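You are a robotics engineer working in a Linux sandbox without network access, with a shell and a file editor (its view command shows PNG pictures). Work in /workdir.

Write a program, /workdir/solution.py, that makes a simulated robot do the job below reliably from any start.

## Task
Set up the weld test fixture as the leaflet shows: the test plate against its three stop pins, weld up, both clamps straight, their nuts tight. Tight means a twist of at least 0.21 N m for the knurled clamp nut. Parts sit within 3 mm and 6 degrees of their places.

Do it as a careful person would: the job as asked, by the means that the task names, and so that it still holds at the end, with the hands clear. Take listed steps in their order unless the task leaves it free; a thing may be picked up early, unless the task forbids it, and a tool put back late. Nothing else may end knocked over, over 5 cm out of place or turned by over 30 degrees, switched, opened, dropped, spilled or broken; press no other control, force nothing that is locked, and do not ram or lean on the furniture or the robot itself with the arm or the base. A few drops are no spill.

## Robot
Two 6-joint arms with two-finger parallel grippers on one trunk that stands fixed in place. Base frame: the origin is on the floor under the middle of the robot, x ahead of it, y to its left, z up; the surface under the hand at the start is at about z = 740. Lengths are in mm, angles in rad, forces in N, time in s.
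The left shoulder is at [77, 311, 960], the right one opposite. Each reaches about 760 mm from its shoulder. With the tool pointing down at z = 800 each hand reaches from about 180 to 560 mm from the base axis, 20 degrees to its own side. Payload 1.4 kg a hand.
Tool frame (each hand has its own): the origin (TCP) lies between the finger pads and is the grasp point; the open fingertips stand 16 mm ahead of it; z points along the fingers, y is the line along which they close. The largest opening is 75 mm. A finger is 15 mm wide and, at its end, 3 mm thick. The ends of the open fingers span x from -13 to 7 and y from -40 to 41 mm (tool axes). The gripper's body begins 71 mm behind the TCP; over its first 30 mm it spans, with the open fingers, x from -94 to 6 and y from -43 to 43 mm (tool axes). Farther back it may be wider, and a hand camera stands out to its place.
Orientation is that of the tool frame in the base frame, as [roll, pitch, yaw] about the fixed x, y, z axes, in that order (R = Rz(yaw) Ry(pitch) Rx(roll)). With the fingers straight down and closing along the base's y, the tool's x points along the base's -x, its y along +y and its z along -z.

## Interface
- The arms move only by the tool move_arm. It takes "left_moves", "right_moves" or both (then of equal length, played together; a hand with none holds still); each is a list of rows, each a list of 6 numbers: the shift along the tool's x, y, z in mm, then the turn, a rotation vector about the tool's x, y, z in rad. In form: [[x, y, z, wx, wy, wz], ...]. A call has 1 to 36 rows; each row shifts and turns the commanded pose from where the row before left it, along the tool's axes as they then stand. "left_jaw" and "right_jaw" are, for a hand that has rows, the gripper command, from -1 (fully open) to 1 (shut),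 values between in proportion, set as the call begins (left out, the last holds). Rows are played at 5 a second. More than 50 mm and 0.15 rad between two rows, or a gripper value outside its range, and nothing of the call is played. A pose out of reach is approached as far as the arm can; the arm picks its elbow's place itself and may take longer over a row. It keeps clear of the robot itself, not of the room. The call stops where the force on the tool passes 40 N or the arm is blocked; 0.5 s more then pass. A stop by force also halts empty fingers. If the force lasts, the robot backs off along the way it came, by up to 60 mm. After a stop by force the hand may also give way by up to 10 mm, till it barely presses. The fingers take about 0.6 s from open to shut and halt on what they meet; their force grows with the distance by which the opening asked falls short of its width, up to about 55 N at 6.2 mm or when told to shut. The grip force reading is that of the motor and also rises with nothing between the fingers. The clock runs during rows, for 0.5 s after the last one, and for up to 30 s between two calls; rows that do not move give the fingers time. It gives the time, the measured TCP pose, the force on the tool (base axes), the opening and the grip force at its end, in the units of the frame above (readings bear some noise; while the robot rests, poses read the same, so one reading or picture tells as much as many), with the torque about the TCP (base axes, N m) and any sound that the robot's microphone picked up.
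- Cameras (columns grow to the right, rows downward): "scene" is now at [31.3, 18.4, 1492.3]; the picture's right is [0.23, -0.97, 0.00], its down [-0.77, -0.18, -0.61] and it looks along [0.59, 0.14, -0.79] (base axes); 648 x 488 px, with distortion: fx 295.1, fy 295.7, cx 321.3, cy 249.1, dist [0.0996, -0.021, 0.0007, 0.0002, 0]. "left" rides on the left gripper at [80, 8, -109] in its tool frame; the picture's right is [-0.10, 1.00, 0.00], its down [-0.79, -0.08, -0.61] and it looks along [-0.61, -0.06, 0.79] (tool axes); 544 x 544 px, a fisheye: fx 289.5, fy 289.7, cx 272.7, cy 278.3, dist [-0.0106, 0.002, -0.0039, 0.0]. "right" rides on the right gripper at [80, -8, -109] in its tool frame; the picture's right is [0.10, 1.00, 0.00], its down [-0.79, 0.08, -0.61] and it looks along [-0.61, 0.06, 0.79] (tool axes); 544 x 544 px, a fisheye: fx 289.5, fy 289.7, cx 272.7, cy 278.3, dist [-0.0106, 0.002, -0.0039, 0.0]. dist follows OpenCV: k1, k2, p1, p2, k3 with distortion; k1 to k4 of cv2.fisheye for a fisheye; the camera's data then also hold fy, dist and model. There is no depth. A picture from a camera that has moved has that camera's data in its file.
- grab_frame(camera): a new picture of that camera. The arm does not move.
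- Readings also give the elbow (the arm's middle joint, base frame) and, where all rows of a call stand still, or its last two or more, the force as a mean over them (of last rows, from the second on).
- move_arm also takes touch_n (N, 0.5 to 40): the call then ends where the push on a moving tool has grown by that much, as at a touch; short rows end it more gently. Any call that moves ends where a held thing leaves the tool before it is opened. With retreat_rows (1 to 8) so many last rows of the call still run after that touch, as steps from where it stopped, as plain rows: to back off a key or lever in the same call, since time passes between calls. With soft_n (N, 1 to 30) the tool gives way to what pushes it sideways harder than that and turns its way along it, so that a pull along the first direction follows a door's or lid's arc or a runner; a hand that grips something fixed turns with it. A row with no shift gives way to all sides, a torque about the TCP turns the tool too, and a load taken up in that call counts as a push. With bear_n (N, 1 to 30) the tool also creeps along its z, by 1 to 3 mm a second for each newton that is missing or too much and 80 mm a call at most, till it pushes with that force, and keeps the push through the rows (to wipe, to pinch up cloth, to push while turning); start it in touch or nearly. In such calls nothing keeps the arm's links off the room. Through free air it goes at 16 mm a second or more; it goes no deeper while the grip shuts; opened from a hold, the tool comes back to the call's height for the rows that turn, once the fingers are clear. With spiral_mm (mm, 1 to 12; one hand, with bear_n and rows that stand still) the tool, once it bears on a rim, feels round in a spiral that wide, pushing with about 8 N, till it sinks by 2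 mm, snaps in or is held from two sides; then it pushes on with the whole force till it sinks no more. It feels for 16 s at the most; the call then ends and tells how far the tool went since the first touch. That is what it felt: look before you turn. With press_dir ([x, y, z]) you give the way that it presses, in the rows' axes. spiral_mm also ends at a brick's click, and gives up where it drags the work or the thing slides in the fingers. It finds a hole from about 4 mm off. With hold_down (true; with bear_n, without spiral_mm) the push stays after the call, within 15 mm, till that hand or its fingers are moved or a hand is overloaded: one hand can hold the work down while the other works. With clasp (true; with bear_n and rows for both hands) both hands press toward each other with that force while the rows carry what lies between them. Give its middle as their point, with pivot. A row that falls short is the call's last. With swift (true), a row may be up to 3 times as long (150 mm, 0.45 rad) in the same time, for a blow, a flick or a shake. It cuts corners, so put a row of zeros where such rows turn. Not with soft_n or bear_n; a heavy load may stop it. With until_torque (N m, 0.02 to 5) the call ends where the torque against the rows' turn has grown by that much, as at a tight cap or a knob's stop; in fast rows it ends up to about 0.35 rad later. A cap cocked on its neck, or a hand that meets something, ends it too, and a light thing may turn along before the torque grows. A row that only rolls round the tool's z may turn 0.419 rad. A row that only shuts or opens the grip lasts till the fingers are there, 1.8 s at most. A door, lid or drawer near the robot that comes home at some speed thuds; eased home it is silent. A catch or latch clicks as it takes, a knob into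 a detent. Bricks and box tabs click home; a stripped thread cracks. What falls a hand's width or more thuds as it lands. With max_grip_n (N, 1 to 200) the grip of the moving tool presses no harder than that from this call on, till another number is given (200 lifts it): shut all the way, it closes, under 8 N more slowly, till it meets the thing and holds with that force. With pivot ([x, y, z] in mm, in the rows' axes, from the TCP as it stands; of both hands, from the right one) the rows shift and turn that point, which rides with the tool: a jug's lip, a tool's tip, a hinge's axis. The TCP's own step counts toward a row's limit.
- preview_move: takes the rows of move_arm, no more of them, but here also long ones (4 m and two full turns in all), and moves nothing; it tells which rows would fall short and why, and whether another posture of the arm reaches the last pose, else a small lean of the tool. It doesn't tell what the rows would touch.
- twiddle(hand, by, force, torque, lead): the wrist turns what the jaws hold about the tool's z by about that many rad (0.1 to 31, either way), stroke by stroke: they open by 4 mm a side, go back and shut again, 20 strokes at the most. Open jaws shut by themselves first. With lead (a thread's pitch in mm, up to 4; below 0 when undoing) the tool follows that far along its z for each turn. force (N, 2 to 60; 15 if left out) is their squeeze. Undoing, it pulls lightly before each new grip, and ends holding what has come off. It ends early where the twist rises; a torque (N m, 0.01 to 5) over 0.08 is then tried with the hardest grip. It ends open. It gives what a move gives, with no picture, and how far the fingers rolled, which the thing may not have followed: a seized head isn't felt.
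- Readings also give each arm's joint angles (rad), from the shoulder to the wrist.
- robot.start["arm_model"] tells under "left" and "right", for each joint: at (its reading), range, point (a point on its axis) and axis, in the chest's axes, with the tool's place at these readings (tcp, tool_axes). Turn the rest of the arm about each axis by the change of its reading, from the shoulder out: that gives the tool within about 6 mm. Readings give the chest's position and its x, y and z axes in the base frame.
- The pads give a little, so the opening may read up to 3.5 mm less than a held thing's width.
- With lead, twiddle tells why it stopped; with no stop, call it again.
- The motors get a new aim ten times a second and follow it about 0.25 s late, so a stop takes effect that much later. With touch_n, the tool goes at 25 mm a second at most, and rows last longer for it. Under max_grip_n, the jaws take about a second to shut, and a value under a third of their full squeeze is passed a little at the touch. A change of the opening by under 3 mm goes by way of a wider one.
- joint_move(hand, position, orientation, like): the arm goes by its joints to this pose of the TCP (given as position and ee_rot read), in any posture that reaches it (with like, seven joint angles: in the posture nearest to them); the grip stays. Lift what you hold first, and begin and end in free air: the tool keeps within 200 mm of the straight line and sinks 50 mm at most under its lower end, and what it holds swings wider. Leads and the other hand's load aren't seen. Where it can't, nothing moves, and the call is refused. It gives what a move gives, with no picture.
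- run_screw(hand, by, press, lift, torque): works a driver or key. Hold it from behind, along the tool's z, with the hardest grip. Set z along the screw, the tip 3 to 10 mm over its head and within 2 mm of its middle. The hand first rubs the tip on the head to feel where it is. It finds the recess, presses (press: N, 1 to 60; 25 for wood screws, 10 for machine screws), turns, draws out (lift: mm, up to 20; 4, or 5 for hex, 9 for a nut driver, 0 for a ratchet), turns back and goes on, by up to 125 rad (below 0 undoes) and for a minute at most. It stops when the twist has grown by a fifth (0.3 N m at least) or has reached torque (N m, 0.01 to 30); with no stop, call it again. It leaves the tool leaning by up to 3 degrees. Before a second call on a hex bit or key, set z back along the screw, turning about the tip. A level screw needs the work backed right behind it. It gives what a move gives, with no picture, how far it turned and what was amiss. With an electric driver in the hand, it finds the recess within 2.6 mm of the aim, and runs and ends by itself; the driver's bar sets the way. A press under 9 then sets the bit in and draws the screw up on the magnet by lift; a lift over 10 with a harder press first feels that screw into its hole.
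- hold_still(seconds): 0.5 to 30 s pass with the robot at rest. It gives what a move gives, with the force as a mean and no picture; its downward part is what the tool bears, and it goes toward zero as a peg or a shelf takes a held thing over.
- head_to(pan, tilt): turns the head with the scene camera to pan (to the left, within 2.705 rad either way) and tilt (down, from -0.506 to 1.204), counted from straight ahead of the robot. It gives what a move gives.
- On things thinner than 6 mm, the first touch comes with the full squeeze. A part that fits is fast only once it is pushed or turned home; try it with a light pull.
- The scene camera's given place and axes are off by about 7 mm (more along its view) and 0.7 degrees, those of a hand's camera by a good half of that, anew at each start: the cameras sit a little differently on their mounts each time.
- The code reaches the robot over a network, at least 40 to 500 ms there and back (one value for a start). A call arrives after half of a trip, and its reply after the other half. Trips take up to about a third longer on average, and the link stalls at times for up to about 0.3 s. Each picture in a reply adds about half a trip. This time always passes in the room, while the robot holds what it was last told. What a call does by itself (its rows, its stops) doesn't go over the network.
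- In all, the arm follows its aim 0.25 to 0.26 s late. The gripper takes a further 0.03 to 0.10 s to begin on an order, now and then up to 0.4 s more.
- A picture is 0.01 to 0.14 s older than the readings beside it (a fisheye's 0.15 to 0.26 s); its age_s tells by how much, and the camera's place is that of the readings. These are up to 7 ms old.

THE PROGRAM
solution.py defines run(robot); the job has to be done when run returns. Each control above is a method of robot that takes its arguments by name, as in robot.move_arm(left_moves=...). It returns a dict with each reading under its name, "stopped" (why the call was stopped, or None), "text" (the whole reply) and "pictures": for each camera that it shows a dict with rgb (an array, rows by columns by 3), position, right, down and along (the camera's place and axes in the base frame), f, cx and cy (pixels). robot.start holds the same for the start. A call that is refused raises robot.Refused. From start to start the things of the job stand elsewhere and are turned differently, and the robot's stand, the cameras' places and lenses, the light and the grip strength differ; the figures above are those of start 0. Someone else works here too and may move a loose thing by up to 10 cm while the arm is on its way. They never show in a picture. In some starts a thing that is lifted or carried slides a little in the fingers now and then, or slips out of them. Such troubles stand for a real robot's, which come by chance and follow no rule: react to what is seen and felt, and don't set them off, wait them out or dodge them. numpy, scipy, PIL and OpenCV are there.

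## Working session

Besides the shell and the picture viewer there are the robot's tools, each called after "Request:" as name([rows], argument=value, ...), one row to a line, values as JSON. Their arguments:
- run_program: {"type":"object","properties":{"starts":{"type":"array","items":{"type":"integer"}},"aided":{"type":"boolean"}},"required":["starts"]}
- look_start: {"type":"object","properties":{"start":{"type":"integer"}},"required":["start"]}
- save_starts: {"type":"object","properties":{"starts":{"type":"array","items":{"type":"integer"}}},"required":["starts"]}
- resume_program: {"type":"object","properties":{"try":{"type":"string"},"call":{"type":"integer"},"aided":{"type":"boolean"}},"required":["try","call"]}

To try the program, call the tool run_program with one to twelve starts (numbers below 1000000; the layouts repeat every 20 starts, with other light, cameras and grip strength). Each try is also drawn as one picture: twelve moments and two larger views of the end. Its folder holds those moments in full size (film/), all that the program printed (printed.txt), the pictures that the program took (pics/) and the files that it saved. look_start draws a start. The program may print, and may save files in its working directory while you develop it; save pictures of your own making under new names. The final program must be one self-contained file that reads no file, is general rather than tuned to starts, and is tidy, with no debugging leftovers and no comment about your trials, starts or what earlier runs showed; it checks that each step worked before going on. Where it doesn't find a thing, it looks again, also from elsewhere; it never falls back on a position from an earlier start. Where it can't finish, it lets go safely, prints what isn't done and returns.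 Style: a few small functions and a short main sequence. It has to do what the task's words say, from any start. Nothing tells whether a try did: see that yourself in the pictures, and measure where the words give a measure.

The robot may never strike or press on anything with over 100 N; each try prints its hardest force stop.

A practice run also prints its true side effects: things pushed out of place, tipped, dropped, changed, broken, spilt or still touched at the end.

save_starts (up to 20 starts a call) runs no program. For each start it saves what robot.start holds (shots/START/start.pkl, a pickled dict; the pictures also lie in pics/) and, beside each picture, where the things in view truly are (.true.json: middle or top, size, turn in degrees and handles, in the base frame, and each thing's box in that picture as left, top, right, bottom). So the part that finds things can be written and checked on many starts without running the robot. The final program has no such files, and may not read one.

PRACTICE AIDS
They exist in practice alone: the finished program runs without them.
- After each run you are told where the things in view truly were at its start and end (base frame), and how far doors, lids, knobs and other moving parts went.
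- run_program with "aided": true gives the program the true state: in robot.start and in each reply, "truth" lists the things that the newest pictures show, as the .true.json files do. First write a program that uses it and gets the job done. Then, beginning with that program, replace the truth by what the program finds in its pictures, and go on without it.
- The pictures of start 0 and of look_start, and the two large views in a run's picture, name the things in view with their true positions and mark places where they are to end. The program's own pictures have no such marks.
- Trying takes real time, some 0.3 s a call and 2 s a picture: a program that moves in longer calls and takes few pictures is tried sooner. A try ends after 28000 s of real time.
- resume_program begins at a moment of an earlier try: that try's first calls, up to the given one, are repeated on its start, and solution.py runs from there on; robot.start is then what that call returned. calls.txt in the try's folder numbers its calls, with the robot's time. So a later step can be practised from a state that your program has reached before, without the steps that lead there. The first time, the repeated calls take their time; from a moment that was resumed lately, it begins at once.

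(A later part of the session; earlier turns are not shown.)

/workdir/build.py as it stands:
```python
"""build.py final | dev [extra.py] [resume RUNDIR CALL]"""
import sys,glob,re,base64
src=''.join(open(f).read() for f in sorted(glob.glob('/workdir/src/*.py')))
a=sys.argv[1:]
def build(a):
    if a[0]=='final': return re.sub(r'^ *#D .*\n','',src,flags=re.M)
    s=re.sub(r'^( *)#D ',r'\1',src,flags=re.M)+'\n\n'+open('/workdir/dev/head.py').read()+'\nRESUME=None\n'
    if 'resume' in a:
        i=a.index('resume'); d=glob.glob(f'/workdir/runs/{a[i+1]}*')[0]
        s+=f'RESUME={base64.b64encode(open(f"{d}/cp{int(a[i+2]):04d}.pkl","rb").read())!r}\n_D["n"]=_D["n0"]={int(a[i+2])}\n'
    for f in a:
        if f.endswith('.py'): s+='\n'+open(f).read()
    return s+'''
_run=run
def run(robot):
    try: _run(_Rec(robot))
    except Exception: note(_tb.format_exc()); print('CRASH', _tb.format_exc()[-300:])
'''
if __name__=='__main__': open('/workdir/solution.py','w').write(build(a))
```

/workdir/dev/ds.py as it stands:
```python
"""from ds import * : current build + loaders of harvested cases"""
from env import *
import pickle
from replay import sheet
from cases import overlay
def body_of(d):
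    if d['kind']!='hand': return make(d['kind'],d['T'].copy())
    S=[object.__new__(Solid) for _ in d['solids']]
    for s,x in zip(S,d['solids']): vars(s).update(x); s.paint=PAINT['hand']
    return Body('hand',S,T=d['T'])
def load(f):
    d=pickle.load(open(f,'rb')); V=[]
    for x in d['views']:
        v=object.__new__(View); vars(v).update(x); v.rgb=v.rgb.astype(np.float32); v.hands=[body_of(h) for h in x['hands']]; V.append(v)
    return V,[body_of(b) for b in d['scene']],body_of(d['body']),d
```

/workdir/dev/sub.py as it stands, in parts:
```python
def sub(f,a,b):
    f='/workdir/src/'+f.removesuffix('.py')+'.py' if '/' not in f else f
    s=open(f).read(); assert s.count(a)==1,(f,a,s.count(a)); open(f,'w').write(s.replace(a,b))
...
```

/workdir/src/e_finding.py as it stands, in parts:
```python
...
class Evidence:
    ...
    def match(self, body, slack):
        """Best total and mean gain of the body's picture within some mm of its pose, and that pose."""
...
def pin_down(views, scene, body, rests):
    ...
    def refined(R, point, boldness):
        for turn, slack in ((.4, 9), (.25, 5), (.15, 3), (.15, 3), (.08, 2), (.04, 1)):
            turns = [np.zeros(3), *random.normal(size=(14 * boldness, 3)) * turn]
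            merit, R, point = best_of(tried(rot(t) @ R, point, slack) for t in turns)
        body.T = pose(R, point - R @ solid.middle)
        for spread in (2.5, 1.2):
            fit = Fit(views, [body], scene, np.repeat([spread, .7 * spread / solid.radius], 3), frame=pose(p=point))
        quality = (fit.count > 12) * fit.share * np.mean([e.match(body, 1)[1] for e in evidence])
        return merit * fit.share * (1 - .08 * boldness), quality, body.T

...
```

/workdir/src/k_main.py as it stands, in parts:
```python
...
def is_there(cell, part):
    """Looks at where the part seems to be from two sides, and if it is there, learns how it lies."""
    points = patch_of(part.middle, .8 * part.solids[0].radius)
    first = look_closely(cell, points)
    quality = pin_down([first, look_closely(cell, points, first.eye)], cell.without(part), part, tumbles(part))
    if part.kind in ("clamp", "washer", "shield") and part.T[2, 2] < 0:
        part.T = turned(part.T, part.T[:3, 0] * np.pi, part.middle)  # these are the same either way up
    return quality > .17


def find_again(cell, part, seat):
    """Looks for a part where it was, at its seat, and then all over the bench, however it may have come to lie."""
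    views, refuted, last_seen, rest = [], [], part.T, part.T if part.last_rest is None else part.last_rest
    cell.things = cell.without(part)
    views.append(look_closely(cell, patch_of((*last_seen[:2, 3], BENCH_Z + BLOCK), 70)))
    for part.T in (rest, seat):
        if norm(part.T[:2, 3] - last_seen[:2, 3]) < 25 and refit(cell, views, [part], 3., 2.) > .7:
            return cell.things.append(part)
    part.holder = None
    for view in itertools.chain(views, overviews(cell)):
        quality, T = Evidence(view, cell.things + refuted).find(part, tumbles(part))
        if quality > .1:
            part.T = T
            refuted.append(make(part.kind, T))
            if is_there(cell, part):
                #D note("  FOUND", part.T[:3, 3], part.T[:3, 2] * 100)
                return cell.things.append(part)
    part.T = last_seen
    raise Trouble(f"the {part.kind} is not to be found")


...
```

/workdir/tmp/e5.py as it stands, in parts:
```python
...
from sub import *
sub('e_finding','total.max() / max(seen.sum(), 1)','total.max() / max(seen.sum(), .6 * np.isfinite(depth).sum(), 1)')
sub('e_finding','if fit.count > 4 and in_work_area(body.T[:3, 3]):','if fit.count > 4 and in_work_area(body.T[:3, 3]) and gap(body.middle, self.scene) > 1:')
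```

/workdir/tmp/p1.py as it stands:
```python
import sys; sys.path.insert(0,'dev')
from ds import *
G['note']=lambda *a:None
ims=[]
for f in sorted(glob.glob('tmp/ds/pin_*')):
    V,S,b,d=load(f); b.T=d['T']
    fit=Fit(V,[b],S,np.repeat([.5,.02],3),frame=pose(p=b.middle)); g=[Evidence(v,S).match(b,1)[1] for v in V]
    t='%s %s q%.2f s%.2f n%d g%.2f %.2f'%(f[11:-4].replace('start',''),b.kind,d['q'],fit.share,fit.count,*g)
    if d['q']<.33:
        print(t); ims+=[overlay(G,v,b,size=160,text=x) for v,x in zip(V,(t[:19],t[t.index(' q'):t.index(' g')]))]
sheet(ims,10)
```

```bash
cd /workdir && export OMP_NUM_THREADS=1 OPENBLAS_NUM_THREADS=1 && python3 build.py dev && cat dev/env.py dev/sub.py dev/harvest.py && ls tmp/ds | sed 's/_[0-9]*\.pkl//' | sort | uniq -c && sed -i 's/if d\[.q.\]<.33:/if True:/' tmp/p1.py && time python3 tmp/p1.py
```

```text
"""from env import * : current dev build as globals; cp(run,call) restores a cell"""
import sys,glob,base64,os; sys.path.insert(0,'/workdir'); sys.path.insert(0,'/workdir/dev')
import build as _b
G={'__name__':'sol'}; exec(_b.build(['dev']),G); G['_D'].update(replay=True,log=sys.stdout)
globals().update({k:v for k,v in G.items() if not k.startswith('__')})
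def cps(run): return sorted(glob.glob(f'/workdir/runs/{run}/cp*.pkl'))
def cp(run,i=-1): return restore(None,base64.b64encode(open(cps(run)[i],'rb').read()))[0]
def sub(f,a,b):
    f='/workdir/src/'+f.removesuffix('.py')+'.py' if '/' not in f else f
    s=open(f).read(); assert s.count(a)==1,(f,a,s.count(a)); open(f,'w').write(s.replace(a,b))
def between(f,a,b,new):
    "replace from the start of a up to the start of b"
    f='/workdir/src/'+f.removesuffix('.py')+'.py' if '/' not in f else f
    s=open(f).read(); assert s.count(a)==1,(f,a,s.count(a)); i=s.index(a); j=s.index(b,i+len(a)) if b else len(s); open(f,'w').write(s[:i]+new+s[j:])
"""harvest.py RUN... : saves the inputs of pin_down and sighted calls as plain data in tmp/ds"""
import sys; sys.path.insert(0,'/workdir/dev')
from rp2 import *
import re
def plain_body(b): return dict(kind=b.kind,T=b.T.copy(),solids=[dict(s.__dict__) for s in b.solids] if b.kind=='hand' else None)
def plain_view(v): return dict(v.__dict__,rgb=v.rgb.astype(np.uint8),hands=[plain_body(h) for h in v.hands],T=v.T.copy())
for run in sys.argv[1:]:
    L=open(rundir(run)+'/log.txt').read().split('\n')
    calls=sorted({int(l.split()[0]) for l in L if '  pin down' in l or '  ends' in l})
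    cps=sorted(int(f[-8:-4]) for f in glob.glob(rundir(run)+'/cp*.pkl'))
    groups={}
    for c in calls: groups.setdefault(max([k for k in cps if k<c],default=0),[]).append(c)
    def hook(g):
        pd,ins=g['pin_down'],g['inspect']
        def pin_down(views,scene,body,rests):
            d=dict(views=[plain_view(v) for v in views],scene=[plain_body(b) for b in scene],body=plain_body(body))
            d['q']=pd(views,scene,body,rests); d['T']=body.T.copy()
            pickle.dump(d,open('/workdir/tmp/ds/pin_%s_%04d.pkl'%(run,g['_D']['n']),'wb')); return d['q']
        def inspect(cell,part,guesses,spread,rise=0.,views=None):
            if part.kind=='shield':
                views=views or [cell.look(a) for a in cell.arms]
                d=dict(views=[plain_view(v) for v in views],scene=[plain_body(b) for b in cell.without(part)],body=plain_body(part),opening=cell.right.opening)
                pickle.dump(d,open('/workdir/tmp/ds/shield_%s_%04d.pkl'%(run,g['_D']['n']),'wb'))
            return ins(cell,part,guesses,spread,rise,views) if views else ins(cell,part,guesses,spread,rise)
        g.update(pin_down=pin_down,inspect=inspect)
    if run[:3] in('018','019'): replay(run,max(calls,default=0),hook)
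    else:
        for k,cs in groups.items(): replay_from(run,cs[0],cs[-1],hook)
    print(run,len(calls),len(glob.glob(f'/workdir/tmp/ds/*_{run}_*')),flush=True)
      7 pin_011_start10
     14 pin_011_start11
      8 pin_011_start12
      8 pin_011_start14
      6 pin_011_start16
      4 pin_011_start17
     11 pin_011_start18
     11 pin_011_start21
     16 pin_011_start22
     10 pin_011_start23
      7 pin_011_start29
      7 pin_011_start8
      1 pin_012_start30
      4 pin_012_start31
      2 pin_012_start35
      2 pin_012_start37
      2 pin_012_start43
      3 pin_020_start60
      2 pin_020_start61
      8 pin_020_start62
      1 pin_020_start64
      3 pin_020_start65
      2 pin_020_start66
      2 pin_020_start67
      1 pin_020_start69
      3 pin_020_start76
      1 pin_020_start78
      2 pin_020_start79
      3 shield_011_start21
     11 shield_012_start24
      7 shield_012_start28
     16 shield_012_start30
      1 shield_012_start31
      3 shield_012_start32
      5 shield_012_start35
      1 shield_012_start37
      6 shield_020_start60
      9 shield_020_start61
      9 shield_020_start63
      7 shield_020_start64
      8 shield_020_start65
      4 shield_020_start66
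      7 shield_020_start67
      8 shield_020_start69
      4 shield_020_start76
      5 shield_020_start78
      8 shield_020_start79
011_10_0165 button q0.30 s0.86 n70 g0.44 0.24
011_10_0229 pin q0.32 s0.37 n37 g0.85 0.81
011_10_0246 pin q-0.00 s0.27 n26 g0.17 -0.19
011_10_0260 pin q0.00 s0.00 n0 g-0.00 -0.00
011_10_0270 pin q0.46 s0.74 n63 g0.78 0.45
011_10_0301 pin q0.60 s0.77 n89 g0.79 0.76
011_10_0317 pin q0.47 s0.52 n30 g0.85 0.83
011_11_0096 button q0.45 s0.86 n87 g0.63 0.39
011_11_0197 button q0.59 s0.91 n83 g0.71 0.60
011_11_0285 button q0.44 s0.92 n88 g0.40 0.50
011_11_0404 pin q0.61 s0.75 n84 g0.77 0.84
011_11_0464 post q0.77 s0.95 n98 g0.80 0.79
011_11_0543 plate q0.79 s0.93 n237 g0.91 0.78
011_11_0587 plate q0.80 s0.88 n252 g0.90 0.92
011_11_0780 clamp q0.82 s0.97 n172 g0.85 0.84
011_11_0870 clamp q0.75 s0.98 n189 g0.73 0.81
011_11_1023 nut q0.54 s0.80 n151 g0.67 0.68
011_11_1295 shield q0.65 s0.78 n132 g0.83 0.83
011_11_1307 shield q0.61 s0.74 n124 g0.82 0.83
011_11_1319 shield q0.54 s0.66 n111 g0.81 0.83
011_11_1331 shield q0.63 s0.75 n126 g0.83 0.83
011_12_0091 button q0.40 s0.80 n81 g0.31 0.68
011_12_0170 button q0.47 s0.89 n90 g0.57 0.49
011_12_0231 button q0.42 s0.87 n86 g0.51 0.44
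011_12_0380 pin q0.68 s0.89 n86 g0.85 0.74
011_12_0441 post q0.71 s0.88 n92 g0.83 0.81
011_12_0473 post q0.73 s0.88 n92 g0.84 0.81
011_12_0500 post q0.73 s0.88 n87 g0.79 0.85
011_12_0532 post q0.63 s0.77 n80 g0.81 0.83
011_14_0093 button q0.53 s0.81 n81 g0.68 0.62
011_14_0156 button q0.47 s0.77 n72 g0.63 0.59
011_14_0232 button q0.69 s0.90 n104 g0.79 0.74
011_14_0450 post q0.66 s0.80 n79 g0.86 0.76
011_14_0516 plate q0.57 s0.67 n172 g0.82 0.90
011_14_0546 plate q0.57 s0.67 n183 g0.83 0.88
011_14_0576 plate q0.57 s0.66 n179 g0.84 0.89
011_14_0599 plate q0.60 s0.69 n221 g0.89 0.85
011_16_0092 button q0.50 s0.92 n85 g0.53 0.56
011_16_0279 pin q-0.04 s0.33 n31 g-0.42 0.21
011_16_0291 pin q0.53 s0.64 n21 g0.87 0.83
011_16_0321 pin q0.00 s0.40 n8 g0.72 0.39
011_16_0334 pin q0.67 s0.82 n88 g0.81 0.79
011_16_0416 pin q0.45 s0.58 n21 g0.88 0.82
011_17_0089 button q0.49 s0.85 n66 g0.69 0.46
011_17_0107 button q0.52 s0.84 n66 g0.70 0.52
011_17_0127 button q0.51 s0.86 n67 g0.70 0.49
011_17_0145 button q0.52 s0.85 n57 g0.69 0.50
011_18_0150 button q0.34 s0.81 n64 g0.45 0.38
011_18_0288 pin q0.56 s0.71 n33 g0.76 0.69
011_18_0477 post q0.73 s0.88 n92 g0.85 0.84
011_18_0736 clamp q0.42 s0.57 n107 g0.73 0.77
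011_18_0801 washer q0.26 s0.65 n104 g0.42 0.35
011_18_0862 washer q0.15 s0.47 n53 g0.45 0.20
011_18_0877 washer q0.14 s0.72 n109 g0.33 0.07
011_18_0889 washer q0.24 s0.38 n51 g0.60 0.66
011_18_0949 washer q0.18 s0.50 n21 g0.01 0.57
011_18_0979 washer q-0.01 s0.20 n27 g0.32 -0.39
011_18_1002 washer q0.12 s0.74 n111 g0.30 0.02
011_21_0117 button q0.27 s0.84 n68 g0.40 0.23
011_21_0324 post q0.66 s0.86 n116 g0.77 0.75
011_21_0399 post q-0.05 s0.15 n17 g-0.98 0.31
011_21_0412 post q0.68 s0.88 n106 g0.87 0.69
011_21_0487 plate q0.65 s0.75 n204 g0.87 0.85
011_21_0504 plate q0.61 s0.71 n206 g0.86 0.84
011_21_0598 clamp q0.75 s0.92 n170 g0.83 0.80
011_21_0674 clamp q0.69 s0.85 n166 g0.81 0.80
011_21_0800 clamp q0.79 s0.96 n191 g0.82 0.82
011_21_0914 washer q0.28 s0.73 n118 g0.40 0.37
011_21_0969 washer q0.27 s0.64 n103 g0.48 0.35
011_22_0115 button q0.41 s0.61 n54 g0.67 0.63
011_22_0146 button q0.50 s0.84 n72 g0.55 0.62
011_22_0266 pin q0.47 s0.60 n20 g0.78 0.85
011_22_0287 pin q0.69 s0.92 n107 g0.78 0.75
011_22_0373 pin q0.45 s0.53 n51 g0.86 0.87
011_22_0395 pin q0.46 s0.32 n11 g0.78 0.85
011_22_0408 pin q0.00 s0.48 n10 g0.61 0.17
011_22_0422 pin q0.00 s0.34 n11 g0.45 0.44
011_22_0431 pin q0.68 s0.86 n95 g0.80 0.77
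011_22_0513 post q0.61 s0.77 n95 g0.76 0.84
011_22_0773 clamp q0.82 s0.99 n188 g0.84 0.82
011_22_0876 washer q0.25 s0.65 n96 g0.46 0.32
011_22_0938 washer q0.27 s0.70 n90 g0.37 0.42
011_22_0953 washer q0.27 s0.67 n90 g0.40 0.38
011_22_0968 washer q0.32 s0.77 n99 g0.38 0.46
011_22_0983 washer q0.29 s0.67 n80 g0.40 0.39
011_23_0089 button q0.00 s0.00 n0 g-0.00 -0.00
011_23_0097 button q-0.00 s0.00 n0 g-0.81 -0.68
011_23_0105 button q-0.00 s0.14 n12 g0.39 -0.44
011_23_0142 button q-0.03 s0.33 n27 g0.43 -0.61
011_23_0165 button q0.32 s0.90 n89 g0.45 0.27
011_23_0188 button q0.33 s0.95 n89 g0.57 0.14
011_23_0337 button q0.48 s0.92 n89 g0.44 0.61
011_23_0416 button q0.00 s0.00 n0 g-0.00 -0.00
011_23_0424 button q-0.00 s0.00 n0 g-0.86 -0.87
011_23_0432 button q0.45 s0.82 n65 g0.55 0.57
011_29_0111 button q0.48 s0.80 n76 g0.62 0.54
011_29_0138 button q0.41 s0.82 n80 g0.60 0.38
011_29_0165 button q0.56 s0.87 n49 g0.67 0.55
011_29_0302 pin q0.63 s0.79 n70 g0.81 0.78
011_29_0317 pin q0.64 s0.85 n97 g0.79 0.70
011_29_0331 pin q0.61 s0.79 n89 g0.79 0.71
011_29_0345 pin q0.65 s0.83 n70 g0.81 0.80
011_8_0124 button q0.49 s0.92 n68 g0.55 0.50
011_8_0181 button q0.60 s0.90 n87 g0.70 0.66
011_8_0372 post q0.60 s0.73 n87 g0.85 0.75
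011_8_0848 nut q0.50 s0.76 n140 g0.67 0.65
011_8_0992 shield q0.69 s0.83 n109 g0.85 0.79
011_8_1007 shield q0.69 s0.83 n107 g0.85 0.80
011_8_1022 shield q0.61 s0.73 n100 g0.85 0.82
012_30_0741 nut q0.52 s0.85 n160 g0.58 0.62
012_31_0834 shield q0.50 s0.68 n80 g0.69 0.78
012_31_0856 shield q0.49 s0.66 n78 g0.67 0.79
012_31_0880 shield q0.46 s0.73 n90 g0.69 0.58
012_31_0900 shield q0.50 s0.68 n81 g0.70 0.78
012_35_0727 nut q0.48 s0.80 n156 g0.58 0.61
012_35_0907 shield q0.36 s0.47 n48 g0.73 0.81
012_37_0707 nut q0.60 s0.89 n182 g0.67 0.67
012_37_0861 shield q0.57 s0.74 n106 g0.77 0.75
012_37_0883 shield q0.21 s0.41 n58 g0.48 0.53
012_43_0527 washer q0.21 s0.36 n52 g0.54 0.57
012_43_0547 washer q0.16 s0.30 n40 g0.54 0.52
020_60_0309 plate q0.74 s0.83 n238 g0.91 0.89
020_60_0545 clamp q0.73 s0.89 n167 g0.82 0.82
020_60_0613 washer q0.25 s0.58 n92 g0.43 0.41
020_61_0307 plate q0.72 s0.81 n239 g0.90 0.89
020_61_0746 nut q0.52 s0.93 n162 g0.58 0.55
020_62_0145 button q0.03 s0.91 n93 g0.05 0.03
020_62_0169 button q0.12 s0.17 n14 g0.51 0.82
020_62_0221 button q0.15 s0.22 n17 g0.62 0.73
020_62_0252 button q0.05 s0.94 n96 g0.08 0.03
020_62_0269 button q0.04 s0.93 n94 g0.03 0.05
020_62_0293 button q0.10 s0.17 n15 g0.49 0.72
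020_62_0346 button q0.13 s0.26 n18 g0.54 0.65
020_62_0377 button q0.08 s0.89 n89 g0.07 0.09
020_64_0308 plate q0.63 s0.74 n208 g0.81 0.86
020_65_0302 plate q0.60 s0.68 n213 g0.86 0.88
020_65_0548 clamp q0.64 s0.80 n162 g0.79 0.82
020_65_0656 clamp q0.74 s0.94 n183 g0.75 0.82
020_66_0303 plate q0.77 s0.85 n221 g0.91 0.91
020_66_0470 clamp q0.74 s0.96 n185 g0.76 0.79
020_67_0302 plate q0.65 s0.73 n217 g0.88 0.87
020_67_0485 clamp q0.65 s0.87 n175 g0.78 0.72
020_69_0346 plate q0.72 s0.79 n229 g0.90 0.89
020_76_0320 plate q0.77 s0.87 n214 g0.86 0.89
020_76_0344 plate q0.70 s0.78 n231 g0.91 0.89
020_76_0570 clamp q0.72 s0.90 n179 g0.82 0.80
020_78_0837 shield q0.49 s0.66 n62 g0.77 0.70
020_79_0315 plate q0.63 s0.71 n202 g0.93 0.83
020_79_0517 clamp q0.69 s0.85 n149 g0.81 0.82
real	2m15.792s
user	1m17.825s
sys	0m7.002s
```

```bash
cd /workdir && grep -nE "TROUBLE|find |pin down|FOUND|STEP" runs/020_start62/log.txt | sed -n 1,70p | cut -c1-220
```

```text
2:3   find fixture [('0.63', array([557.,   6.]))]
36:55   find shield [('0.37', array([ 660., -269.]))]
37:55   find rack [('0.34', array([409., 293.])), ('0.34', array([409., 293.]))]
38:55   find plate [('0.77', array([590., 214.]))]
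39:55   find clamp [('0.61', array([ 376., -166.])), ('0.64', array([ 482., -226.])), ('0.64', array([ 482., -226.])), ('0.61', array([ 376., -166.]))]
40:55   find clamp [('0.61', array([ 376., -166.])), ('0.61', array([ 376., -166.]))]
41:55   find nut [('0.44', array([ 561., -364.])), ('0.50', array([ 423., -348.])), ('0.50', array([ 423., -348.]))]
42:55   find nut [('0.44', array([ 561., -364.])), ('0.44', array([ 561., -364.]))]
43:55   find washer [('0.29', array([ 487., -305.])), ('0.24', array([ 567., -198.])), ('0.29', array([ 487., -305.]))]
44:55   find washer [('0.24', array([ 567., -198.]))]
46:55 STEP button [ -9. -40.   0.]
75:82 STEP button [12.  0.  0.]
105:110 STEP button [-9. 40.  0.]
119:124 TROUBLE the button is not where it was ['do_step', 'set_round', 'mate', 'hover', 'travel', 'follow', 'move', 'play']
125:135   find button [('0.10', array([571.,  30.])), ('0.08', array([558.,  44.])), ('0.08', array([558.,  44.]))]
131:145   pin down button 0.03 [568.   36.9 771. ] [ 92.3 -38.2  -4.2]
133:149   find button []
134:151   find button []
135:153   find button [('-0.01', array([ 779., -146.]))]
138:157   find button []
141:160   find button []
144:163   find button [('0.19', array([ 754., -125.]))]
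149:169   pin down button 0.12 [ 723.9 -128.7  779.2] [-80.5 -34.2 -48.5]
153:174   find button []
156:177   find button []
160:182   find button []
163:185   find button []
166:188   find button [('0.02', array([584., 147.])), ('0.02', array([580., 143.])), ('0.02', array([585., 146.]))]
167:188 TROUBLE the button is not to be found ['do_step', 'recover', 'find_again']
174:197   find button [('0.08', array([558.,  43.])), ('0.08', array([558.,  43.])), ('0.08', array([558.,  43.]))]
176:201   find button [('0.05', array([562.,  39.])), ('0.03', array([ 780., -140.])), ('0.00', array([ 764., -139.]))]
177:203   find button [('-0.01', array([561.,  36.]))]
178:205   find button [('0.01', array([ 804., -148.]))]
181:209   find button []
184:212   find button []
187:215   find button [('0.15', array([ 751., -128.]))]
192:221   pin down button 0.15 [ 726.1 -127.2  770.8] [91.2  0.7 41. ]
196:227   find button [('0.03', array([ 612., -178.])), ('0.03', array([ 613., -178.]))]
199:230   find button [('0.05', array([561.,  39.]))]
203:235   find button []
206:238   find button [('-0.04', array([580.,  47.]))]
209:241   find button [('0.16', array([571.,  41.])), ('0.11', array([569.,  46.]))]
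216:252   pin down button 0.05 [568.   37.  770.9] [ 91.7 -39.8  -2.9]
217:252 TROUBLE the button is not to be found ['do_step', 'recover', 'find_again']
223:260   find button [('0.07', array([558.,  44.])), ('0.18', array([562.,  40.])), ('0.10', array([567.,  36.]))]
229:269   pin down button 0.04 [567.9  36.9 771. ] [ 91.1 -41.3  -1.5]
231:273   find button [('-0.14', array([ 745., -130.])), ('0.04', array([ 800., -143.]))]
232:275   find button []
233:277   find button []
236:281   find button []
239:284   find button []
242:287   find button [('0.13', array([ 743., -122.]))]
247:293   pin down button 0.10 [ 730.1 -126.5  777.8] [ 12.4  -2.  -99.2]
251:299   find button [('0.00', array([ 615., -174.])), ('0.00', array([ 616., -175.]))]
254:302   find button []
258:307   find button []
261:310   find button []
264:313   find button [('0.02', array([616., 146.])), ('0.01', array([583., 144.]))]
265:313 TROUBLE the button is not to be found ['do_step', 'recover', 'find_again']
272:322   find button [('0.08', array([560.,  42.])), ('0.08', array([560.,  42.])), ('0.08', array([560.,  42.]))]
274:326   find button [('0.01', array([562.,  40.]))]
275:328   find button [('0.02', array([560.,  36.])), ('0.07', array([ 820., -141.]))]
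276:330   find button [('0.03', array([ 799., -142.])), ('-0.07', array([ 783., -144.]))]
279:334   find button []
282:337   find button []
285:340   find button [('0.14', array([ 748., -127.]))]
290:346   pin down button 0.13 [ 723.4 -124.8  773.7] [83.7 19.9 51. ]
294:352   find button []
297:355   find button [('0.02', array([558.,  36.]))]
301:360   find button []
```

```bash
cd /workdir && export OMP_NUM_THREADS=1 OPENBLAS_NUM_THREADS=1 && python3 - <<'E'
import sys; sys.path.insert(0,'dev')
from sub import *
sub('e_finding','quality = (fit.count > 12) * fit.share * np.mean([e.match(body, 1)[1] for e in evidence])',
 'quality = (fit.count > 12) * fit.share * (.5 + np.mean([e.match(body, 1)[1] for e in evidence]))')
sub('k_main','return quality > .17','return quality > .43')
sub('k_main','if quality > .1:','if quality > .05:')
E
python3 build.py dev && (time timeout 570 python3 dev/fake.py 0 2>&1 | tail -30 | cut -c1-200)
```

```text
Trying again: a nut does not get tight.
Trying again: a nut does not get tight.
The fixture is set up.
real	7m2.178s
user	5m29.237s
sys	0m9.490s
```

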